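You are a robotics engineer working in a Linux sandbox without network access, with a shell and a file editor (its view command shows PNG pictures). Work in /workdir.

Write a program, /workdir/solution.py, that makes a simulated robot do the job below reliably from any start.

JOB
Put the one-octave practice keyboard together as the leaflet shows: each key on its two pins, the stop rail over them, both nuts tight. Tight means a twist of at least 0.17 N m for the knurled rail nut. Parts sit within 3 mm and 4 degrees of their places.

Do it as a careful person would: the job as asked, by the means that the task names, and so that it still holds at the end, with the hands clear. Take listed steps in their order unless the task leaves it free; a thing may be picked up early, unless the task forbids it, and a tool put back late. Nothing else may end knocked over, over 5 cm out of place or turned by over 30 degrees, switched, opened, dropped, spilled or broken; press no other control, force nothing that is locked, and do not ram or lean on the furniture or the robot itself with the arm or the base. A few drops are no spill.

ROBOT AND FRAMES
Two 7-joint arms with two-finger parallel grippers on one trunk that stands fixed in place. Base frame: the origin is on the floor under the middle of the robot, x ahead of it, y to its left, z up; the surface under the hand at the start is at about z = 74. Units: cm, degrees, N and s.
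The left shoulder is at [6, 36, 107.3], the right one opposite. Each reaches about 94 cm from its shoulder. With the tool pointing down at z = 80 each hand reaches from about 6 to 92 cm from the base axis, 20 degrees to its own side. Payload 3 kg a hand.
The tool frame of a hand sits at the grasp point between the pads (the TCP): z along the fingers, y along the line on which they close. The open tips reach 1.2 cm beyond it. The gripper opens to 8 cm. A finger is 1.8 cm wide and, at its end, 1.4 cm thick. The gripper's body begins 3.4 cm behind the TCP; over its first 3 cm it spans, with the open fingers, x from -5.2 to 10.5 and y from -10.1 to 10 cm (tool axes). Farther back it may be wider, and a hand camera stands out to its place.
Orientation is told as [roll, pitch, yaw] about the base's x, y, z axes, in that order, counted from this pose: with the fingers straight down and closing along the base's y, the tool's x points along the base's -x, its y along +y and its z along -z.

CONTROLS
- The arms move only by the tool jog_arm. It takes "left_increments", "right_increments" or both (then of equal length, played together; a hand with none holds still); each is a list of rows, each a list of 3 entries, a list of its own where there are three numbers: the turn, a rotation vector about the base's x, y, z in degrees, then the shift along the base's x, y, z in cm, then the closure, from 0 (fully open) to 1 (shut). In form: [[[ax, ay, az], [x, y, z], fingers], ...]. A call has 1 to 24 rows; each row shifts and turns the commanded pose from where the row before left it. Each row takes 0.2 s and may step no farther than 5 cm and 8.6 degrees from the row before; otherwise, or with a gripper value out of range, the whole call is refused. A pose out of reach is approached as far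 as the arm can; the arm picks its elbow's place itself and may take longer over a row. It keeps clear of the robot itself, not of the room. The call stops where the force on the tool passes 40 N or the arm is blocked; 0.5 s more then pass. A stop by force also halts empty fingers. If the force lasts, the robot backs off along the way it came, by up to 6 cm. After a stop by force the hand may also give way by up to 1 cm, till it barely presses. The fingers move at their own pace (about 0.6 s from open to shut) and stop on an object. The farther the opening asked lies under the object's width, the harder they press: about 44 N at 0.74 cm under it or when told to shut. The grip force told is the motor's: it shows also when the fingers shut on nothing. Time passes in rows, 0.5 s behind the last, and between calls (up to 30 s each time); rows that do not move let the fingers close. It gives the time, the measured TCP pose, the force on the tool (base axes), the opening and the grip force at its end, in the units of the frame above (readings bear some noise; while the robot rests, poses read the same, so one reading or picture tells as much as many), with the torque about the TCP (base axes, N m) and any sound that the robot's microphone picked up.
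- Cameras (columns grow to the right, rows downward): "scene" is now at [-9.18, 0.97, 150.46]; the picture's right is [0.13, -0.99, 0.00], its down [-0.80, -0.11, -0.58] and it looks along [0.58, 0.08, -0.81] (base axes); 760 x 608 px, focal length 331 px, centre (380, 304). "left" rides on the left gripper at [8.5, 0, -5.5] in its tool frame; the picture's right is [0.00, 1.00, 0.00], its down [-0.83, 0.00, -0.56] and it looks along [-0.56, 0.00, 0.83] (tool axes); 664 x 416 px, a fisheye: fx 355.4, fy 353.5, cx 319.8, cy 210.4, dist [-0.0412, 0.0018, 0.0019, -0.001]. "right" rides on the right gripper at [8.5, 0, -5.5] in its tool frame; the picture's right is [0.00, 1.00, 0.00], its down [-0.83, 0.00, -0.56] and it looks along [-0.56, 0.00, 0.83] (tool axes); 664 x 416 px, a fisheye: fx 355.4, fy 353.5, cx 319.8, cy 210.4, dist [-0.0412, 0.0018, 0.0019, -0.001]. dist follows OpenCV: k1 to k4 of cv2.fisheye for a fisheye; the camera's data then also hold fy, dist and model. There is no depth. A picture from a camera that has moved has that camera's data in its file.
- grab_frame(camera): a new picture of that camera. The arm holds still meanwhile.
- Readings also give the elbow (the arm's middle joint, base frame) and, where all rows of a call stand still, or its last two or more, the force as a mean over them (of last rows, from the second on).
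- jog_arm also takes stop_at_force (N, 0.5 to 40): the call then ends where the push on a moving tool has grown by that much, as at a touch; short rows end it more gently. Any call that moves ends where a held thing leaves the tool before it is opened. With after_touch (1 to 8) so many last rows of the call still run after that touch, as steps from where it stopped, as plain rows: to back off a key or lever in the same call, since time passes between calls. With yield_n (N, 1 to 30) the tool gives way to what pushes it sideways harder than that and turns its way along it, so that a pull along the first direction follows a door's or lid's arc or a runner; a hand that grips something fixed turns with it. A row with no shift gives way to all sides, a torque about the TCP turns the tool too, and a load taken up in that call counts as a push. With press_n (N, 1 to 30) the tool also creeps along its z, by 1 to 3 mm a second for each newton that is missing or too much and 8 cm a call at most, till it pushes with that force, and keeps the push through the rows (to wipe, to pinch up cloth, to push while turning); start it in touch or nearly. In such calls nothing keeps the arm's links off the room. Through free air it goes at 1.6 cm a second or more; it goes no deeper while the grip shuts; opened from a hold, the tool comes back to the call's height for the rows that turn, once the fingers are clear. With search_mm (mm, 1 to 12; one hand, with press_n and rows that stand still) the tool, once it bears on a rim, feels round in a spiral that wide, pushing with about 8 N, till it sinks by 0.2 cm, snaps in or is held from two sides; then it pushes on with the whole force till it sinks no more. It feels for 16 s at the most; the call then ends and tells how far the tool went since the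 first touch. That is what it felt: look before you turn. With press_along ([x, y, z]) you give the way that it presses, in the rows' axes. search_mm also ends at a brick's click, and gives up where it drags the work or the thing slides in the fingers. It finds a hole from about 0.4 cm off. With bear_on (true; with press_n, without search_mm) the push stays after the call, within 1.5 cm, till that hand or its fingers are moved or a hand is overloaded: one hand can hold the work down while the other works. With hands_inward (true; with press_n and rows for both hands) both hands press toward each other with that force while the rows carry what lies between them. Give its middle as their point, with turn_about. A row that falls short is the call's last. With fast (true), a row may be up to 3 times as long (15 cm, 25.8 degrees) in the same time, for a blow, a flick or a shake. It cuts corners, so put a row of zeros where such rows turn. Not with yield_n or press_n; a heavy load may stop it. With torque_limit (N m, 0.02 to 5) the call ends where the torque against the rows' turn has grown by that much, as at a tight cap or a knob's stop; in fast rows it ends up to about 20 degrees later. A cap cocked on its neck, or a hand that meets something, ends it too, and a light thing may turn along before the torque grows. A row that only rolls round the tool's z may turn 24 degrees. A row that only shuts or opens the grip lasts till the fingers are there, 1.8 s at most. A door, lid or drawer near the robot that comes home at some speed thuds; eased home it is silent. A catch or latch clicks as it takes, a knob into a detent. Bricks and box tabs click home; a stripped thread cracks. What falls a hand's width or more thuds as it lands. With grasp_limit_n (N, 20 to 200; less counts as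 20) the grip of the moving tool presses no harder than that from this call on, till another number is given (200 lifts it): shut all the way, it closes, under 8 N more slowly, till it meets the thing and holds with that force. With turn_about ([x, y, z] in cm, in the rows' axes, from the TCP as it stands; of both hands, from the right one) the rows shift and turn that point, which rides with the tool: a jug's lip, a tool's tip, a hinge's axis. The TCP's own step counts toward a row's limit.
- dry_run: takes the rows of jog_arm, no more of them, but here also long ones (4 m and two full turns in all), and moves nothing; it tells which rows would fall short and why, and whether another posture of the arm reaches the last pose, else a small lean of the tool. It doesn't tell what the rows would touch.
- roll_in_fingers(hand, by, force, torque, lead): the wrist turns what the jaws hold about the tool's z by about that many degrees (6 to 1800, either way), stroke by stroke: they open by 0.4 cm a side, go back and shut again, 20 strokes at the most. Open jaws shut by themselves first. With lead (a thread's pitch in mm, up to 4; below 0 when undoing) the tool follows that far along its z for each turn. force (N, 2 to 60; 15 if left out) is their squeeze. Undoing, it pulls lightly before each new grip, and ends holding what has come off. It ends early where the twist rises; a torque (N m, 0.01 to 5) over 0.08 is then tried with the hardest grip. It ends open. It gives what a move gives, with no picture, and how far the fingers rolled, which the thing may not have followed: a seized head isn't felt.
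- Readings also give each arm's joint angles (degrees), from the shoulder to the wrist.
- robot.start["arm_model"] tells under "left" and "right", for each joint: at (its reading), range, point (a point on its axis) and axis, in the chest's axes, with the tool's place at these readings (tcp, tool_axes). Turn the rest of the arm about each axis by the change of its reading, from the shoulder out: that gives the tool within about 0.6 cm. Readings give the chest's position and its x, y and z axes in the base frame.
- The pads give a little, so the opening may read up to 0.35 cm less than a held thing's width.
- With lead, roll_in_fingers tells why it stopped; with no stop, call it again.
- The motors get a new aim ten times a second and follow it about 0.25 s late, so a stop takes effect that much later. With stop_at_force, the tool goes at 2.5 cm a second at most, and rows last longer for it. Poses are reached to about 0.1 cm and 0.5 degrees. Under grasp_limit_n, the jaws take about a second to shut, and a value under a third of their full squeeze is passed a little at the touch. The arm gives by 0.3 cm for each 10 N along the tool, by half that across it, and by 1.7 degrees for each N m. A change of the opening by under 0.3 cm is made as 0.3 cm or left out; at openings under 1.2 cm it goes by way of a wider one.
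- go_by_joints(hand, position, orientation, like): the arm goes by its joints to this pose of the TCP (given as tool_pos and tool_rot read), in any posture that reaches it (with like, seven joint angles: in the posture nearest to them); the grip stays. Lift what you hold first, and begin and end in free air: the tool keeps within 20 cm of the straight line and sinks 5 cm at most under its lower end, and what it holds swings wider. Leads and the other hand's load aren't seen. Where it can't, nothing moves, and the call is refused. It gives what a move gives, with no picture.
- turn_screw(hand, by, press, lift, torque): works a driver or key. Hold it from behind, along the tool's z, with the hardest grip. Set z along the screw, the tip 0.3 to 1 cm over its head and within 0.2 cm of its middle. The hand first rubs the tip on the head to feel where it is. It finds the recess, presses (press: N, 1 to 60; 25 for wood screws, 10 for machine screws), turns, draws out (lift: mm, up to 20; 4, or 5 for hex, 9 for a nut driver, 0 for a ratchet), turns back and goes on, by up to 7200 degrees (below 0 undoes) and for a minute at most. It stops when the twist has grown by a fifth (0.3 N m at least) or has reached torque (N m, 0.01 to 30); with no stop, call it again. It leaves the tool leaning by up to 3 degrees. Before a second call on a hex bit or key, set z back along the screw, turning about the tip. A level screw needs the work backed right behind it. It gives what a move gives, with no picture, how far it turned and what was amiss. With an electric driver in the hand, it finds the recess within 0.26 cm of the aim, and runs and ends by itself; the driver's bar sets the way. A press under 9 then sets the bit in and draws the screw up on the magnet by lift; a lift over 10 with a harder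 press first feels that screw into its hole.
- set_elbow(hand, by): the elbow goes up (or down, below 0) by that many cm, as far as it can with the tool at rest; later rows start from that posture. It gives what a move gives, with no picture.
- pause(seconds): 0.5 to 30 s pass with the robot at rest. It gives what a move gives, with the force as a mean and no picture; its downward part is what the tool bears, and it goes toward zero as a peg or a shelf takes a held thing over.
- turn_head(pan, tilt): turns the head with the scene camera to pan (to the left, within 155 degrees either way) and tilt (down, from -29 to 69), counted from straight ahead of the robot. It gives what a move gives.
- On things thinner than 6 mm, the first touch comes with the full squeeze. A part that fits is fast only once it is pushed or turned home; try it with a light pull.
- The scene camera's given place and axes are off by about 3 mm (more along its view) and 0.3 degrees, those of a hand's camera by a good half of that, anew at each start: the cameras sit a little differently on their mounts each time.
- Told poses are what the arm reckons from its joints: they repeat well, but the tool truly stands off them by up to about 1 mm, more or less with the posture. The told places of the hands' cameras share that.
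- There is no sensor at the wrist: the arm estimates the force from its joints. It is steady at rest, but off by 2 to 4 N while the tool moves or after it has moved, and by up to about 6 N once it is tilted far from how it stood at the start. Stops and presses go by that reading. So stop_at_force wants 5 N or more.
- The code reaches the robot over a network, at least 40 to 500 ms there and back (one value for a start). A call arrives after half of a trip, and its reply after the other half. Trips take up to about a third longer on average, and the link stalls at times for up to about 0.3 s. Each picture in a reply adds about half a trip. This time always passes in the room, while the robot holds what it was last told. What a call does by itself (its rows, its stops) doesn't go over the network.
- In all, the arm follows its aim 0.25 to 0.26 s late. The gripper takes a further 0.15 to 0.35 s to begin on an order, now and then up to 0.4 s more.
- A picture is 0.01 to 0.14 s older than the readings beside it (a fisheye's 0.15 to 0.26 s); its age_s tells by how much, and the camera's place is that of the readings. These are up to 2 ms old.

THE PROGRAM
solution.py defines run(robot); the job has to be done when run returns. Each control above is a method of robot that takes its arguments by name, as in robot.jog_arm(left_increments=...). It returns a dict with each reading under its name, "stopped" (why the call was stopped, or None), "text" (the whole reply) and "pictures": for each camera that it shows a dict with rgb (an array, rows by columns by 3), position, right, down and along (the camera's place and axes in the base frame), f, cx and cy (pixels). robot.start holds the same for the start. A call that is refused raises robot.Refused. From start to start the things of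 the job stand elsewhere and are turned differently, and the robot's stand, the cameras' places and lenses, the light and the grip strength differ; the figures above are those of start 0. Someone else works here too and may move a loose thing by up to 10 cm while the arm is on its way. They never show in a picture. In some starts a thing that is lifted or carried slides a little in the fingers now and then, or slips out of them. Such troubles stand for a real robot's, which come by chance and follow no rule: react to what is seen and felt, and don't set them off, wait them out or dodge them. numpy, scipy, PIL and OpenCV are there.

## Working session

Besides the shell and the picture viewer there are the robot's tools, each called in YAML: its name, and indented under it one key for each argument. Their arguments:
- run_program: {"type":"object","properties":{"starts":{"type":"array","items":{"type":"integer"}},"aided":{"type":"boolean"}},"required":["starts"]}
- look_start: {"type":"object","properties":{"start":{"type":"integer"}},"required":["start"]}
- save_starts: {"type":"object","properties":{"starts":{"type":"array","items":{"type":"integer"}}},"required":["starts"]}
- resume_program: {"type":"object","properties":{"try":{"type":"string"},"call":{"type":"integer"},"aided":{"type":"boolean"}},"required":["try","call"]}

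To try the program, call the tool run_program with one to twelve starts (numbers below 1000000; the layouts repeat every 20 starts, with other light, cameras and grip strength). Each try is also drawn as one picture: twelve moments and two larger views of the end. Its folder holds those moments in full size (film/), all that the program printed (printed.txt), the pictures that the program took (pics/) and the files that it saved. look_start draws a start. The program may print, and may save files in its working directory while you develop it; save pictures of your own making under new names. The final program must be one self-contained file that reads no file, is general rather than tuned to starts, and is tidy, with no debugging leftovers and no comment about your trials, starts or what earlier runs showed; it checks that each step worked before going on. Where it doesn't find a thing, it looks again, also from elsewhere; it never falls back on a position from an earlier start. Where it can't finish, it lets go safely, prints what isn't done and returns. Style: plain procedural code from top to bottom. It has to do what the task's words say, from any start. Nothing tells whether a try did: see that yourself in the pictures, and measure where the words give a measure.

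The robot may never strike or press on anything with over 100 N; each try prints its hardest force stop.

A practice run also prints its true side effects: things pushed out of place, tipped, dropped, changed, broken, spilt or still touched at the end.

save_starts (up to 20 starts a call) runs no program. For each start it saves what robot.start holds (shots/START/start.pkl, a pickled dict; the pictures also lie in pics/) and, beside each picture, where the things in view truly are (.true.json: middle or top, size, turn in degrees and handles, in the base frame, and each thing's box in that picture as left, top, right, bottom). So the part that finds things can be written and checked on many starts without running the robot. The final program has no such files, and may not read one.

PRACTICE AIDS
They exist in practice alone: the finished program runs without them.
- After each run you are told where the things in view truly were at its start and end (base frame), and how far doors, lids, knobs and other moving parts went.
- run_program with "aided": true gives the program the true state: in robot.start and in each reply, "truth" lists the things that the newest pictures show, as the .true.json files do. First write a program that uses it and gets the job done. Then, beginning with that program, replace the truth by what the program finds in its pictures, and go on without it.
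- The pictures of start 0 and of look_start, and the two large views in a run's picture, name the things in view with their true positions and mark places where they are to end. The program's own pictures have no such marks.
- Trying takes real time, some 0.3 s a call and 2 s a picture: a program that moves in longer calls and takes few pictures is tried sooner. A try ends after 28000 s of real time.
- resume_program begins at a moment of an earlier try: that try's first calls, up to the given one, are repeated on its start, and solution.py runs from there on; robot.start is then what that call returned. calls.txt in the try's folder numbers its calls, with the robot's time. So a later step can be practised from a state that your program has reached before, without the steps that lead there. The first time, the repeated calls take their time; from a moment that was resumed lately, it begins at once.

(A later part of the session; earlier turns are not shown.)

```bash
cd /workdir && cat src/e_move.py src/f_plan.py
```

```text
# ---------------------------------------------------------------- moving the arms

ARM_REACH = 70.3
WRIST_RANGE = (-197, 107)
TRAVEL_HEIGHT = TABLE + 11.0


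def call(control, **arguments):
    state['reply'] = getattr(state['robot'], control)(**arguments)
    return state['reply']


def tool(hand):
    T = np.eye(4)
    T[:3, :3] = Rotation.from_euler('xyz', state['reply'][hand + '_tool_rot'], degrees=True).as_matrix()
    T[:3, 3] = state['reply'][hand + '_tool_pos']
    return T @ DOWN


def gap(hand):
    return state['reply'][hand + '_finger_gap']


def look(hand):
    return make_view(state['robot'].grab_frame(camera=hand)['pictures'][hand], hand, gap(hand))


def tool_in(view):
    """The tool's pose when the picture was taken."""
    return view['told'] @ inv(state['lens'][view['hand']])


def hand_pose(xyz, heading=0.0, pitch=0.0):
    return pose(xyz, (0, 0, heading)) @ pose(turn=(0, pitch, 0)) @ DOWN


def camera_at(hand, xyz, heading=0.0, pitch=0.0):
    """The tool pose that puts the hand's camera at a point."""
    return hand_pose(xyz, heading, pitch) @ pose(-state['lens'][hand][:3, 3])


def raised(T, by):
    return pose((0, 0, by)) @ T


def backed(T, by):
    return T @ pose((0, 0, -by))


def shoulder(hand):
    return np.array([6.0, 36.0 * SIDE[hand], 107.3])


def wrist_offset(hand, T):
    """From the shoulder to where the forearm meets the tool's axis."""
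    return apply(T, (0, 0, -21.0)) - shoulder(hand)


def bearing(hand, T):
    offset = wrist_offset(hand, T)
    return np.degrees(np.arctan2(offset[1], offset[0]))


def wrist_angle(hand, T):
    """The last joint's angle at this tool pose."""
    middle = np.mean(WRIST_RANGE)
    return middle + wrap(SIDE[hand] * (yaw_of(T @ DOWN) - bearing(hand, T)) - middle)


def heading_of(hand, T):
    """The tool's yaw, counted on through the wrist's whole range."""
    return bearing(hand, T) + SIDE[hand] * wrist_angle(hand, T)


def spare_reach(hand, T):
    """How much farther than this pose the arm could stretch; below zero where it cannot get there."""
    offset = wrist_offset(hand, T)
    axial = offset @ T[:3, 2]
    stretch = np.hypot(axial, np.sqrt(offset @ offset - axial ** 2) - 8.8)
    return ARM_REACH - stretch if WRIST_RANGE[0] < wrist_angle(hand, T) < WRIST_RANGE[1] else -9.0


def line_of_poses(hand, start, end, step=4.0):
    """Poses from start to end that turn the way the wrist can."""
    first, last = heading_of(hand, start), heading_of(hand, end)
    tilt = pose(turn=(0, 0, -first)) @ start
    tilting = turn_of(pose(turn=(0, 0, -last)) @ end @ inv(tilt))
    count = int(max(norm(end[:3, 3] - start[:3, 3]) / step, np.hypot(last - first, norm(tilting)) / 7.5)) + 1
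    poses = []
    for t in np.linspace(0, 1, count + 1):
        T = pose(turn=(0, 0, first + t * (last - first))) @ pose(turn=t * tilting) @ tilt
        T[:3, 3] = start[:3, 3] + t * (end[:3, 3] - start[:3, 3])
        poses.append(T)
    return poses


def rows_through(hand, targets, step):
    rows, closure = [], 1 - state['opening'][hand] / OPEN
    for start, end in zip([tool(hand)] + targets, targets):
        poses = line_of_poses(hand, start, end, step)
        rows += [[turn_of(B @ inv(A)).tolist(), (B - A)[:3, 3].tolist(), closure] for A, B in zip(poses, poses[1:])]
    return rows + [[[0, 0, 0], [0, 0, 0], closure]]


def move(hand, *targets, step=4.0, touch=None):
    """Moves through the poses. With touch (N) it tells whether it got there untouched."""
    rows = rows_through(hand, list(targets), step)
    for first in range(0, len(rows), 24):
        arguments = {hand + '_increments': rows[first:first + 24]}
        if touch:
            arguments['stop_at_force'] = touch
        stopped = call('jog_arm', **arguments)['stopped']
        note('STOP', stopped) if stopped else None
        if stopped and touch:
            return False
        if stopped:
            raise Trouble(f'the {hand} arm was stopped: {stopped}')
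    if norm(tool(hand)[:3, 3] - targets[-1][:3, 3]) > 1.0:
        note('SHORT', [(T[:3, 3], round(yaw_of(T)), round(wrist_angle(hand, T)), round(spare_reach(hand, T), 1)) for T in targets], state['reply']['text'])
        raise Trouble(f'the {hand} arm fell short')
    return True


def raise_elbow(hand):
    """The elbow sinks sideways over many moves, until the shoulder's joints reach their ends."""
    sideways = np.cross((0, 0, 1), wrist_offset(hand, tool(hand)))
    lean = (state['reply'][hand + '_elbow'] - shoulder(hand)) @ sideways / norm(sideways)
    note('    lean %.0f' % lean, hand, state['reply'][hand + '_joint angles'], round(wrist_angle(hand, tool(hand))), tool(hand)[:3, 3])
    if abs(lean) > 7:
        call('set_elbow', hand=hand, by=40)
        note('    ELBOW', state['reply'][hand + '_elbow'], state['reply'][hand + '_joint angles'])


def set_fingers(hand, opening):
    state['opening'][hand] = opening
    call('jog_arm', **{hand + '_increments': [[[0, 0, 0], [0, 0, 0], 1 - opening / OPEN]] * 5})


def park(hand):
    """Takes the hand out to its own side, and turns the shoulder back if it has wound itself up."""
    place = (46, 58 * SIDE[hand], 104)
    if norm(tool(hand)[:3, 3] - place) > 2:
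        state['opening'][hand] = OPEN
        travel(hand, hand_pose(place))
    if abs(state['reply'][hand + '_joint angles'][0]) > 80:
        call('go_by_joints', hand=hand, position=list(place), orientation=[0, 0, 0], like=[-28, -5, 0, 130, 0, 55, -28])
        note('    JOINTS', state['reply'][hand + '_joint angles'], state['reply']['time'])


def take_turn(hand):
    """Gets the other hand out of this one's way."""
    park('left' if hand == 'right' else 'right')
    if abs(state['reply'][hand + '_joint angles'][0]) > 100:
        park(hand)
    state['hand'] = hand


# ---------------------------------------------------------------- keeping clear

def hand_boxes(opening):
    """The hand as boxes in the tool's axes; each reaches far back, which covers the way in."""
    boxes = [((-2.2, -10.2, -20), (2.2, 10.2, -3.3)), ((-3.3, -10.3, -20), (3.3, 10.3, -5.0)),
             ((-5.4, -2.3, -20), (10.6, 2.3, -3.5)), ((-7, -7, -30), (7, 7, -12))]
    for above_tip, thickness in ((0, 1.43), (1.7, 1.65), (2.0, 1.9), (2.3, 2.15), (2.7, 2.4), (3.1, 2.62)):
        for side in (1, -1):
            ys = sorted((side * opening / 2, side * (opening / 2 + thickness)))
            boxes.append(((-0.95, ys[0], -20), (0.95, ys[1], TIP - above_tip)))
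    return np.array(boxes)


def top_points(kind, T):
    """Points along the upper edges of a thing."""
    if kind == 'leaflet':
        across_up = spots(np.arange(-21.5, 21.6, 1), np.arange(0, 31, 1.5))
        front = np.c_[across_up[:, 0], across_up[:, 1] * 0.5, across_up[:, 1] * 0.866]
        return apply(T, np.vstack([front, front * (1, -1, 1) + (0, 31, 0)]))
    points = []
    for low, high in body(kind):
        xs, ys = (np.linspace(low[i], high[i], int((high[i] - low[i]) / 0.6) + 2) for i in (0, 1))
        points += [(x, y, high[2]) for x, y in np.vstack([spots(xs, ys[[0, -1]]), spots(xs[[0, -1]], ys)])]
    return apply(T, points)


def obstacles(but=None):
    things = [('frame', state['frame']), ('leaflet', state['leaflet'])] + seated()
    things += [(part['kind'], part['pose']) for part in state['parts'] if part is not but]
    pins = [(x, y, z) for x in (np.arange(12) - 5.5) * PITCH for y, z in ((BALANCE_Y, 5.8), (-5.7, 3.9), (-10.2, 3.9))]
    bed = [(x, y, KEY_BED - 0.1) for x, y in spots(np.arange(-8, 8.1), np.arange(-14, 14.1))]
    return np.vstack([top_points(kind, T) for kind, T in things] + [apply(state['frame'], pins + bed)])


def seated():
    return [(kind, state['frame'] @ T) for kind, T in state['fitted']]


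def clearance(boxes, T, points, most=3.0):
    """The least distance from the points to the boxes at T."""
    boxes, local = np.asarray(boxes, float), apply(inv(T), points)
    local = local[((local > boxes[:, 0].min(0) - most) & (local < boxes[:, 1].max(0) + most)).all(1)]
    outside = np.maximum(boxes[:, 0] - local[:, None], local[:, None] - boxes[:, 1])
    return (norm(np.maximum(outside, 0), axis=2) + np.minimum(outside.max(2), 0)).min(initial=most)


def free_to_slide(kind, T, points):
    """The room round a part that lies at T, up to 6 cm; none where it would leave the table."""
    boxes, bottom = body(kind), lowest(body(kind), T)
    walls = points[(points[:, 2] > bottom + 0.4) & (points[:, 2] < TABLE + 12)] * (1, 1, 0) + (0, 0, bottom + 0.5)
    if not within(apply(T, corners_of(boxes))[:, :2], state['table'], 2).all():
        return -9.0
    return clearance(boxes, T, walls, 6.0)


def lowest(boxes, T):
    return apply(T, corners_of(boxes))[:, 2].min()


def within_reach(hand, T):
    """The pose, drawn back towards the shoulder until the arm gets there and the leaflet leaves room."""
    leaflet = top_points('leaflet', state['leaflet'])
    back = (shoulder(hand) - T[:3, 3]) * (1, 1, 0)
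    for _ in range(30):
        if spare_reach(hand, T) > 1.5 and clearance(hand_boxes(OPEN), T, leaflet) > 2:
            break
        T = pose(back / norm(back)) @ T
    return T


def travel(hand, goal, load=None):
    """Goes up, over and down to the goal, and does its turning where the leaflet leaves room."""
    if tool(hand)[2, 3] > TRAVEL_HEIGHT - 2.5:
        raise_elbow(hand)
    start, boxes = tool(hand), hand_boxes(state['opening'][hand])
    leaflet = top_points('leaflet', state['leaflet']) if 'leaflet' in state else np.zeros((0, 3))
    ends = [raised(T, max(0, TRAVEL_HEIGHT - T[2, 3])) for T in (start, goal)]
    if load:
        ends = [raised(T, max(0, TABLE + 8.8 - lowest(body(load['kind']), T @ load['held']))) for T in ends]
    routes = []
    for back in (0, 6, 12, 18, 24):
        route = [pose((-np.clip(T[0, 3] - 38, 0, back), 0, 0)) @ T for T in ends]
        route = [ends[0], *route, ends[1]]
        poses = [T for A, B in zip(route, route[1:]) for T in line_of_poses(hand, A, B)[1:]]
        room = min(clearance(boxes, T, leaflet) for T in poses)
        if load:
            room = min([room] + [clearance(body(load['kind']), T @ load['held'], leaflet) for T in poses])
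        routes.append((min(room, 2.0) - 0.01 * back, route))
        if room > 2:
            break
    route = [start] + max(routes, key=lambda entry: entry[0])[1]
    move(hand, *[B for A, B in zip(route, route[1:]) if norm(A - B) > 0.05 and norm(B - goal) > 0.05], goal)


# ---------------------------------------------------------------- choosing a grip

def grip_pose(grip, with_roll=True):
    """The tool's pose in the part's axes. A rolled grip rights the part as the fingers close."""
    return (pose((0, grip['along'], -grip['depth'] / 2), (0, 0, grip['spin']))
            @ pose(turn=(grip['roll'] * with_roll, 0, 0))
            @ pose((0, 0, -grip['depth'] / 2), (0, grip['pitch'], 0)) @ DOWN @ pose((0, 0, -TIP)))


@functools.cache
def grips(kind):
    """The ways to take a part, the plainest first."""
    plays = (1.6, 1.0, 0.55) if isinstance(kind, Fallen) else (1.0, 0.55)
    depths = (1.3,) if kind == Fallen('nut', 2) else (0.95, 0.75)
    if name_of(kind) == 'nut':
        places = [(0, spin, 0) for spin in range(0, 360, 15)]
    elif isinstance(kind, Fallen):
        places = [(along, spin, 0.3 * abs(along - 4)) for spin in (90, -90)
                  for along in np.arange(-2 if kind.kind == 'black' else -9, 9.1)]
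    elif kind == 'rail':
        places = [(-s * along, 90 * s, abs(along - 4)) for s in (1, -1) for along in (3.5, 4, 5, 6)]
    else:
        places = [(along, spin, 0.4 * abs(along - 3.5) + 5 * (spin < 0))
                  for along in (1.8, 2.6, 3.5, 4.5, 5.5, 6.5, 7.5) for spin in (90, -90)]
    leans = [(0, 0, 0)] + [(0, s * a, 1 + a / 4) for s in (1, -1) for a in (8, 15, 22, 30)]
    leans += [(s * a, 0, 1 + a / 3) for s in (1, -1) for a in (6, 10, 13, 16, 20)]
    leans += [(roll, pitch, 6) for roll in (-8, 8) for pitch in (-12, -5, 5, 12)]
    options = [dict(along=along, spin=spin, roll=roll, pitch=pitch, depth=depth,
                    opening=WIDTH[kind] + play + abs(roll) / 150,
                    cost=cost + more + 8 * (depths[0] - depth) + 2 * (plays[0] - play))
               for along, spin, cost in places for roll, pitch, more in leans for depth in depths for play in plays]
    return sorted(options, key=lambda grip: grip['cost'])


def grip_penalty(hand, grip, T, points):
    """How poor the grip is for a part that lies at T; infinite where it won't do."""
    at = T @ grip_pose(grip)
    reach = min(spare_reach(hand, at), spare_reach(hand, raised(at, 9)))
    if reach < 0:
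        return np.inf
    boxes = hand_boxes(grip['opening'])
    room, height = clearance(boxes, at, points), lowest(boxes, at) - TABLE
    if room < -0.15 or height < 0.05:
        return np.inf
    room = min(room, height + 0.2)
    blocked = sum(norm(difference(at, tried) / (1, 1, 1, 8, 8, 8)) < 2 for tried in state['blocked'])
    return 25 * max(0.45 - room, 0) + 50 * max(0.1 - room, 0) + max(1.5 - reach, 0) + 6 * blocked


def seats(kind, where):
    """The poses in the frame's axes that the part may end in."""
    if kind == 'nut':
        return [pose((STUD_X * where, STUD_Y, CHEEK_TOP + 1.4 + 1.5), (0, 0, spin)) for spin in range(0, 360, 15)]
    if kind == 'rail':
        return [pose((0, STUD_Y, CHEEK_TOP + 1.4), (0, 0, spin)) for spin in (-90, 90)]
    return [pose(((where - 5.5) * PITCH, BALANCE_Y, KEY_BED + HEIGHT[kind]))]


def seat_for(hand, kind, where, grip):
    """The seat that this grip can bring the part to, or None. Over a nut the camera stays above the keys."""
    if kind == 'nut' and (grip['roll'] or grip['pitch'] or grip['depth'] < 0.9):
        return None
    options = []
    for seat in seats(kind, where):
        at = state['frame'] @ seat @ grip_pose(grip, False)
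        if min(spare_reach(hand, raised(at, by)) for by in (0, 6)) > 0.5:
            inward = -where * at[:3, 0] @ state['frame'][:3, 0]
            cost = -abs(inward) - 0.1 * inward if kind == 'nut' else abs(wrist_angle(hand, at) + 45)
            options.append((cost, seat))
    return min(options, key=lambda option: option[0])[1] if options else None


def best_grip(hand, kind, T, points, allowed, limit=np.inf):
    """The cheapest allowed grip on a part at T, with its cost."""
    best, best_cost = None, limit
    for grip in grips(kind):
        if grip['cost'] >= best_cost:
            break
        cost = grip['cost'] + grip_penalty(hand, grip, T, points)
        if name_of(kind) == 'nut':
            cost += abs(wrist_angle(hand, T @ grip_pose(grip)) + 45) / 200
        if cost < best_cost and allowed(grip):
            best, best_cost = grip, cost
    return best_cost, best


def suits_handing_over(hand, kind, grip):
    """Whether the grip turns the fallen part's top to the other hand and leaves room for it."""
    if kind.kind == 'nut':
        return kind.quarters == 2 and not grip['pitch']
    return (kind.quarters in (2, SIDE[hand] * np.sign(grip['spin']))
            and grip['along'] >= 6 and abs(grip['pitch']) <= 15)


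def direct_plans(part, where, T, points, limit=np.inf):
    """For each hand, the best grip that takes the part from T straight to its seat, or else to the other hand."""
    plans = []
    for hand in SIDE:
        def allowed(grip, hand=hand):
            if isinstance(part['kind'], Fallen):
                return suits_handing_over(hand, part['kind'], grip)
            return seat_for(hand, part['kind'], where, grip) is not None
        cost, grip = best_grip(hand, part['kind'], T, points, allowed, limit)
        if grip:
            plans.append(dict(part=part, hand=hand, grip=grip, allowed=allowed, rest=None,
                              cost=cost - 0.05 * SIDE[hand] * T[1, 3]))
    return plans


def resting_places(kind, points):
    """Free places on the table, the roomiest and most central first."""
    places = []
    for x, y in spots(np.arange(36, 80, 3), np.arange(-54, 55, 3)):
        for yaw in (0,) if name_of(kind) == 'nut' else (-90, 0, 90, 180):
            T = lying(kind, x, y, yaw_of(state['frame']) + 90 + yaw)
            room = free_to_slide(kind, T, points)
            if room > 2.5:
                places.append((np.hypot(x - 52, y) / 10 + (yaw != -90) - room, T))
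    return [T for _, T in sorted(places, key=lambda place: place[0])]


def plan_by_way_of_the_table(part, where, points):
    """A grip that brings the part to a free place from where it can be taken to its seat."""
    kind, plans = part['kind'], []
    hands = [hand for hand in SIDE if best_grip(hand, kind, part['pose'], points, lambda grip: True)[1]]
    for rest in resting_places(kind, points)[:60] if hands else []:
        if kind != Fallen(name_of(kind), 0) and not direct_plans(part, where, rest, points, 4):
            continue
        for hand in hands:
            def allowed(grip, hand=hand, rest=rest):
                return grip_penalty(hand, dict(grip, roll=0), rest, points) < 3
            cost, grip = best_grip(hand, kind, part['pose'], points, allowed)
            if grip:
                plans.append(dict(part=part, hand=hand, grip=grip, allowed=allowed, rest=rest, cost=cost + 10))
        if plans:
            break
    return plans


def plan_dragging(part, points):
    """A way to drag a hemmed-in part under the shut fingers to where they can get round it."""
    kind, T = part['kind'], part['pose']
    on_table = T[2, 3] < TABLE + HEIGHT[kind] + 1.2
    least = min(free_to_slide(kind, T, points), 0.5) - 0.2
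    sideways = 0 if name_of(kind) == 'nut' else 12 if HEIGHT[kind] > WIDTH[kind] else 2
    ways = sorted(itertools.product((3, 6, 10, 15), ring(1, 16).tolist()), key=lambda way: way[0] + sideways * abs(way[1][0]))
    presses = {(hand, grip['along'], grip['spin'], grip['roll'], grip['pitch']): dict(grip, depth=0, opening=0)
               for grip in grips(kind) for hand in SIDE if abs(grip['along']) < 4}
    presses = [(hand, grip) for (hand, *_), grip in presses.items() if grip_penalty(hand, grip, T, points) < 6]
    for length, way in ways:
        shift = length * (T[:3, :2] @ way) * (1, 1, 0)
        path = [pose(shift * step / length) @ T for step in range(length + 1)]
        if min(free_to_slide(kind, P, points) for P in path) < least:
            continue
        if any(best_grip(hand, kind, path[-1], points, lambda grip: True, 5)[1] for hand in SIDE):
            for hand, grip in presses:
                if all(grip_penalty(hand, grip, P, points) < 6 for P in path[::-2]):
                    return [dict(part=part, hand=hand, grip=grip, shift=shift, cost=22 if on_table else 60)]
    return []


def make_plan(kind, where):
    """Chooses which part to take, with which hand and grip. A fallen part comes first, the topmost of them."""
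    parts = [part for part in state['parts'] if isinstance(part['kind'], Fallen)]
    parts = [max(parts, key=lambda part: part['pose'][2, 3])] if parts else [
        part for part in state['parts'] if part['kind'] == kind]
    plans = [plan for part in parts for plan in direct_plans(part, where, part['pose'], obstacles(part))]
    if min((plan['cost'] for plan in plans), default=np.inf) > 14:
        plans += [plan for part in parts for plan in plan_by_way_of_the_table(part, where, obstacles(part))]
    if min((plan['cost'] for plan in plans), default=np.inf) > 24:
        plans += [plan for part in parts for plan in plan_dragging(part, obstacles(part))]
    if not plans:
        raise Trouble(f'no way to take the {kind}')
    return min(plans, key=lambda plan: plan['cost'])
```

```bash
cd /workdir && cat src/g_steps.py
```

```text
# ---------------------------------------------------------------- looking the table over

SURVEY_ROUNDS = (
    (((46, 20, 117), 30), ((48, 44, 117), 28), ((62, 46, 117), 16), ((60, 19, 117), 14)),
    (((40, 8, 114), 34), ((40, 34, 112), 34), ((54, 56, 112), 24), ((66, 34, 114), 22), ((58, 4, 116), 22)),
)


def survey(wanted):
    """Finds the frame, the leaflet and the loose parts; looks from elsewhere while any is missing."""
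    views = []
    for places in SURVEY_ROUNDS:
        for hand in SIDE:
            take_turn(hand)
            state['opening'][hand] = OPEN
            for (x, y, z), pitch in places:
                travel(hand, camera_at(hand, (x, y * SIDE[hand], z), 0, pitch))
                views.append(look(hand))
        found = read_table(views, wanted)
        note('survey', [part['kind'] for part in found['parts']], 'frame' in found, 'leaflet' in found)
        state.update(found)
        if len(found['parts']) == len(wanted) and 'frame' in found and 'leaflet' in state:
            break
    if 'frame' not in found or 'leaflet' not in state:
        raise Trouble('the frame or the leaflet is not to be seen')
    find_frame([best_view([view for view in views if view['hand'] == hand], state['frame'], outline('frame')[::9, :3])
                for hand in SIDE], sure=False)


def find_frame(views, sure=True):
    """Follows the frame in pictures; the pose it gives also holds the arm's own small errors."""
    T, quality = fit('frame', views, state['frame'], (0.15, 0.15, 0.05, 0.06, 0.06, 0.4), 5, covers=seated())
    note('  frame q%.2f' % quality, difference(state['frame'], T))
    if not sure or quality < 0.55 or (np.abs(difference(state['frame'], T)[[0, 1, 5]]) > (0.25, 0.25, 0.45)).any():
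        wide = fit('frame', views, state['frame'], (1, 1, 0.05, 0.06, 0.06, 3), 20, covers=seated())
        note('  frame wide q%.2f' % wide[1], difference(state['frame'], wide[0]))
        if wide[1] > quality - 0.05:
            T, quality = wide
    if quality < 0.35:
        raise Trouble('the frame is not where it was')
    state['frame'] = lying('frame', *T[:2, 3], yaw_of(T))
    return T


def calibrate(hand):
    """Works out how the hand's camera sits on its mount, from views of the frame in several turns."""
    state['opening'][hand] = OPEN
    centre = state['frame'][:3, 3]
    poses = [camera_at(hand, centre + (-4, 0, 32), 0, 30)]
    poses += [hand_pose(centre + (0, 0, 15), -turn * SIDE[hand]) for turn in (0, 60, 120, 180)]
    views = []
    for T in poses:
        travel(hand, within_reach(hand, T))
        views.append(look(hand))
    frame = state['frame']

    def place(x, i):
        return inv(views[i]['told'] @ nudge(x[3:9]) @ nudge(x[9 + 6 * i:])) @ frame @ pose((*x[:2], 0), (0, 0, x[2]))

    spread = [0.5, 0.5, 1.5] + [0.2, 0.2, 0.3, 0.2, 0.2, 0.2] + [0.04, 0.04, 0.04, 0.05, 0.05, 0.05] * len(views)
    x, quality = adjust('frame', views, place, spread, (14, 10, 7, 5, 4, 3, 2, 2), seated())
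    note('mount', hand, x[:9], quality)
    if quality < 0.5:
        raise Trouble('the frame is not where it was')
    state['mount'][hand] = nudge(x[3:9])
    state['frame'] = frame @ pose((*x[:2], 0), (0, 0, x[2]))
    state['calibrated'].add(hand)


def get_ready(hand):
    take_turn(hand)
    if hand not in state['calibrated']:
        calibrate(hand)


# ---------------------------------------------------------------- picking up

def find_again(view, part, reach):
    """Brings a loose part's pose up to date; tells whether the view shows it about where it was."""
    covers = [(near['kind'], near['pose']) for near in state['parts'] if near is not part]
    covers += [('frame', state['frame'])] + seated()
    if isinstance(part['kind'], Fallen):
        T, quality = fit(part['kind'], [view], part['pose'], (0.15, 0.15, 0.08, 0.3, 2, 0.4), 7, covers=covers)
        note('  close', part['kind'], 'q%.2f' % quality, difference(part['pose'], T))
        if quality > 0.3:
            part['pose'] = T
        return quality > 0.3
    T, quality = fit_lying(part['kind'], view, part['pose'], reach, covers)
    note('  close', part['kind'], 'q%.2f' % quality, difference(part['pose'], T))
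    if quality > 0.55:
        part['pose'] = lying(part['kind'], *T[:2, 3], yaw_of(part['pose'] if part['kind'] == 'nut' else T))
    return quality > 0.55


def look_closely(hand, part, grip):
    """Looks at the part and its neighbours from just above it."""
    at = part['pose'] @ grip_pose(dict(grip, roll=0))
    state['opening'][hand] = OPEN
    travel(hand, raised(at, 9))
    view = look(hand)
    if not find_again(view, part, 14):
        raise Trouble(f"the {part['kind']} is not where it was")
    for near in state['parts']:
        if near is not part and clearance(body(near['kind']), near['pose'], top_points(part['kind'], part['pose'])) < 3:
            find_again(view, near, 7)


def approach(hand, kind, at, short, force):
    """Feels its way towards a grip. One that is blocked is shunned from then on."""
    if not move(hand, backed(at, short), step=0.45, touch=force):
        note('  blocked', difference(at, tool(hand)), state['reply'][hand + '_wrist_force'])
        state['blocked'].append(at)
        raise Trouble(f'the fingers met something on the way to the {name_of(kind)}')


def pick(hand, part, grip):
    """Takes the part and lifts it; gives the load, with its pose in the tool's axes."""
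    kind, at = part['kind'], part['pose'] @ grip_pose(grip)
    state['opening'][hand] = grip['opening']
    travel(hand, backed(at, 6))
    approach(hand, kind, at, 2.4, 10)
    if not find_again(look(hand), part, 10) or norm((part['pose'] @ grip_pose(grip) - at)[:3, 3]) > 0.5:
        raise Trouble(f'the {kind} has been moved')
    at = part['pose'] @ grip_pose(grip)
    move(hand, backed(at, 2.0), touch=10)
    approach(hand, kind, at, 0, 8)
    note('  at', difference(at, tool(hand)))
    held = inv(tool(hand)) @ at @ inv(grip_pose(grip, False))
    load = dict(kind=kind, grip=grip, held=pose((0, -held[1, 3], 0)) @ held, taken_from=part['pose'])
    set_fingers(hand, 0)
    note('  gap', gap(hand))
    if abs(gap(hand) - WIDTH[kind]) > 0.3:
        set_fingers(hand, max(gap(hand) + 0.6, grip['opening']))
        raise Trouble(f'the fingers missed the {kind}')
    state['parts'] = [loose for loose in state['parts'] if loose is not part]
    state['load'] = load
    move(hand, raised(tool(hand), 2), step=1)
    lifted = part['pose'] @ grip_pose(grip, False)
    move(hand, raised(tool(hand), 4), raised(lifted, TRAVEL_HEIGHT - lifted[2, 3]), step=3)
    measure_load(look(hand), load)
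    return load


def measure_load(view, load):
    """Brings the load's pose in the fingers up to date, as it may have slid."""
    kind = load['kind']
    if view['gap'] < WIDTH[kind] - 0.4:
        raise Trouble(f'the {name_of(kind)} slipped out')
    if isinstance(kind, Fallen) or load.get('handed'):
        return tool_in(view) @ load['held']
    free = (0.4, 0.1, 0.15, 0.5, 0.5 if kind == 'nut' else 2, 0.5)
    tries = [(0, 0, (0.05, 0.03, 0.03, 0.2, 0.3, 0.1), 3)] if 'quality' in load else []
    tries += [(0, 0, free, 7)]
    pitches = (0,) if kind == 'nut' else (0, 5, -5, 10, -10, 16, -16, 23, -23)
    tries += [(shift, pitch, free, 14) for pitch in pitches for shift in (0, 0.7, -0.7, 1.5, -1.5, 2.5, -2.5)]
    for shift, pitch, spread, reach in tries:
        T, quality = fit(kind, [view], tool_in(view), spread, reach, pose((shift, 0, 0), (0, pitch, 0)) @ load['held'])
        held = inv(tool_in(view)) @ T
        note('  held q%.2f' % quality, difference(np.eye(4), held @ inv(load['held'])))
        if quality > 0.58:
            load.update(held=held, quality=quality)
            view['load'] = [(kind, T)]
            return T
    raise Trouble(f'the {kind} is not to be made out in the fingers')


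def let_go(hand, load):
    set_fingers(hand, gap(hand) + 0.6)
    state['load'] = None
    move(hand, backed(tool(hand), 4), raised(backed(tool(hand), 4), 3), step=2)


def drag(hand, part, grip, shift):
    """Presses the shut fingers on the part and slides it over the table."""
    at = part['pose'] @ grip_pose(grip)
    state['opening'][hand] = 0
    travel(hand, backed(at, 6))
    move(hand, backed(at, 1.5), step=0.5, touch=10)
    move(hand, backed(at, -0.4), step=0.25, touch=5)
    rows = rows_through(hand, [pose(shift) @ tool(hand)], 0.7)
    call('jog_arm', press_n=6, press_along=[0, 0, -1], **{hand + '_increments': rows})
    note('  dragged', shift, difference(pose(shift) @ at, tool(hand)), state['reply'][hand + '_wrist_force'], state['reply']['stopped'])
    move(hand, raised(tool(hand), 6), step=2)
    part.update(pose=pose(shift) @ part['pose'], doubt=isinstance(part['kind'], Fallen))
    state['surveyed'] = False


def put_down(hand, load, rest):
    """Lays the load on the table."""
    travel(hand, raised(rest @ inv(load['held']), 9), load)
    measure_load(look(hand), load)
    at = rest @ inv(load['held'])
    move(hand, raised(at, 1.5), step=2)
    move(hand, raised(at, -0.1), step=0.3, touch=6)
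    let_go(hand, load)
    state['parts'].append({'kind': load['kind'], 'pose': rest})


# ---------------------------------------------------------------- setting a part in its place

ASIDE = [(x, y, 0) for y, x in np.vstack([ring(0, 2), ring(0.09, 6)[[0, 3, 1, 4, 2, 5]], ring(0.17, 6)])]


def marks(kind):
    """The points of a part that have to meet pins or studs."""
    if kind == 'nut':
        return np.array([(0, 0, -1.5)])
    if kind == 'rail':
        return np.array([(0, -STUD_X, -1.4), (0, STUD_X, -1.4)])
    return np.array([(0, 0, -HEIGHT[kind]), (0, -8.8 if kind == 'black' else -13.3, -HEIGHT[kind])])


def release_pose(load, seat):
    """The part's pose in the frame's axes when the fingers have to let go, short of its neighbours.

    A key goes in nose down, so that it is on both its pins by then.
    """
    kind = load['kind']
    if kind == 'nut':
        return raised(seat, 0.55)
    tips = apply(inv(load['held']), [(x, y, TIP) for x in (-0.9, 0.9) for y in (-2.3, 2.3)])
    if kind == 'rail':
        return raised(seat, max(0.0, 6.35 - apply(seat, tips)[:, 2].min()))
    tilt = 0.0
    for _ in range(8):
        T = seat @ pose((0, 0, -1.3), (tilt, 0, 0)) @ pose((0, 0, 1.3))
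        T = raised(T, 5.35 - apply(T, tips)[:, 2].min())
        tilt = np.clip(tilt + 3 * (apply(T, marks(kind))[1, 2] - 3.45), 0, 6)
    return T


def misfit(kind, T, goal):
    """For each mark of a part at T, how far it is from where it is at the goal: across, along, up."""
    return (apply(T, marks(kind)) - apply(goal, marks(kind))) @ goal[:3, :3]


def line_up(hand, load, goal):
    """Corrects the arm until the load's marks stand over the goal's."""
    for attempt in range(8):
        error = misfit(load['kind'], tool(hand) @ load['held'], goal)
        note('   line', error.ravel())
        if (np.abs(error) < np.array((0.035, 0.05, 0.12)) * (1 + 0.1 * attempt)).all():
            return
        share = 1.0 if np.abs(error).max() > 0.15 else 0.6
        move(hand, tool(hand) @ nudge(share * difference(tool(hand), goal @ inv(load['held']))))


def feel_down(hand, load, start, end):
    """Lines the load up at the start and lowers it gently; tells whether it reached the end."""
    line_up(hand, load, start)
    move(hand, end @ inv(start) @ tool(hand), step=0.25, touch=6)
    error = misfit(load['kind'], measure_load(look(hand), load), end)
    note('  in', error.ravel(), state['reply'][hand + '_wrist_force'])
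    return (np.abs(error) < (0.25, 0.3, 0.45 if load['kind'] == 'nut' else 0.25)).all()


def sight(hand, load):
    """A picture in which the load has been measured."""
    view = look(hand)
    measure_load(view, load)
    return view


def lower_onto_pins(hand, load, seat):
    """Lowers a key onto its pins or a nut onto its stud, and tries a little aside where it catches."""
    over, short = (2.0, 1.2) if load['kind'] == 'nut' else (5.4, 2.15)
    travel(hand, state['frame'] @ raised(release_pose(load, seat), over) @ inv(load['held']), load)
    for aside in ASIDE:
        goal = find_frame([sight(hand, load)]) @ release_pose(load, seat)
        move(hand, raised(goal, over) @ inv(load['held']), raised(goal, short) @ inv(load['held']), step=1.5)
        goal = find_frame([sight(hand, load)]) @ pose(aside) @ release_pose(load, seat)
        if feel_down(hand, load, raised(goal, short), goal):
            return
        move(hand, raised(tool(hand), over - (tool(hand) @ load['held'] - goal)[2, 3]), step=1.5)
    raise Trouble(f"the {load['kind']} does not go into its place")


def lower_rail(hand, load, seat):
    """Threads the rail onto the stud under the camera, then lets its far end down onto the other."""
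    on_studs, views = raised(seat, STUD_TOP - CHEEK_TOP), []
    for beside in (2.5, -2.5):
        travel(hand, state['frame'] @ on_studs @ pose((beside, 0, 1.3)) @ inv(load['held']), load)
        views.append(sight(hand, load))
    frame = find_frame(views)
    end = np.sign(apply(inv(load['held']), state['lens'][hand][:3, 3])[1])
    hole = pose((0, end * STUD_X, -1.4))

    def tipped(near, far, aside, swing=0.0):
        turn = np.degrees(np.array([end * (near - far), 0, swing]) / (2 * STUD_X))
        return frame @ pose(aside) @ on_studs @ hole @ pose((0, 0, near), turn) @ inv(hole)

    for aside in ASIDE:
        if feel_down(hand, load, tipped(0.4, 1.3, aside), tipped(-0.5, 0.4, aside)):
            break
        move(hand, raised(tool(hand), 0.5))
    else:
        raise Trouble('the rail does not go onto the first stud')
    for swing in (0, 0.12, -0.12, 0, 0.24, -0.24, 0.36, -0.36):
        if feel_down(hand, load, tipped(-0.5, 0.4, aside, swing), tipped(-0.7, -0.6, aside, swing)):
            drop = (tool(hand) @ load['held'] - frame @ release_pose(load, seat))[2, 3]
            move(hand, raised(tool(hand), -drop), step=0.25, touch=8)
            note('  down', misfit('rail', tool(hand) @ load['held'], frame @ seat).ravel())
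            return
    raise Trouble('the rail does not go onto the second stud')


def find_in_place(hand, kind, seat, grip):
    """Looks for the part at its seat, from more than one side if need be; gives its pose or None."""
    first = {'black': -1.5, 'rail': -3.5, 'nut': 0}.get(kind, -8) if grip['spin'] > 0 or kind == 'nut' else 3
    state['opening'][hand] = OPEN
    seen = None
    for along, beside, height in ((first, 0, 8), (first - 2, 2.5, 10), (first + 2, -2.5, 7)):
        at = state['frame'] @ seat @ grip_pose(dict(grip, along=along, roll=0))
        travel(hand, within_reach(hand, raised(at @ pose((0, beside, 0)), height)))
        view = look(hand)
        goal = find_frame([dict(view, load=[(kind, state['frame'] @ seat)])]) @ seat
        T, quality = fit(kind, [view], goal, (0.15, 0.2, 0.3, 1.0, 0.3, 0.6), 10)
        note('  seat q%.2f' % quality, misfit(kind, T, goal).ravel())
        if quality > 0.55:
            seen = misfit(kind, T, goal)
            if is_home(seen):
                break
    return seen


def is_home(error):
    return error is not None and (np.abs(error) < (0.25, 0.3, 0.35)).all()


def tighten(hand, seat):
    """Runs the nut down its stud until it bears on the rail and has taken the twist twice.

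    Where the pads slip before that twist is reached, it asks for less, but always more than the job does.
    """
    twist, twisted, down = TWIST, 0, False
    for _ in range(12):
        reply = call('roll_in_fingers', hand=hand, by=360 if down else 720, force=15, torque=twist, lead=THREAD_MM)
        note('  roll', reply['stopped'], reply['fingers rolled'], reply['strokes'], reply[hand + '_joint angles'][6], apply(inv(state['frame'] @ seat), tool(hand)[:3, 3]), twist, reply['time'])
        state['load'], state['opening'][hand] = None, gap(hand)
        if 'twist' in (reply['stopped'] or ''):
            twisted += 1
        elif down and reply['fingers rolled'] > 300:
            twist = max(twist - 0.02, LEAST_TWIST)
        under = pose((*tool(hand)[:2, 3], TABLE + seat[2, 3] + 0.3))
        T, quality = fit('nut', [look(hand)], under, (0.1, 0.1, 0.4, 0.1, 0.1, 0.1), 14)
        note('  nut q%.2f' % quality, difference(state['frame'] @ seat, T))
        if quality < 0.5:
            raise Trouble('the nut is not on its stud')
        down = T[2, 3] < TABLE + seat[2, 3] + 0.16
        if twisted >= (2 if down else 4):
            move(hand, raised(tool(hand), 4))
            return
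        move(hand, hand_pose(T[:3, 3] + (0, 0, TIP - 0.95), yaw_of(tool(hand) @ DOWN)), step=0.4, touch=10)
    raise Trouble('the nut does not get tight')
```

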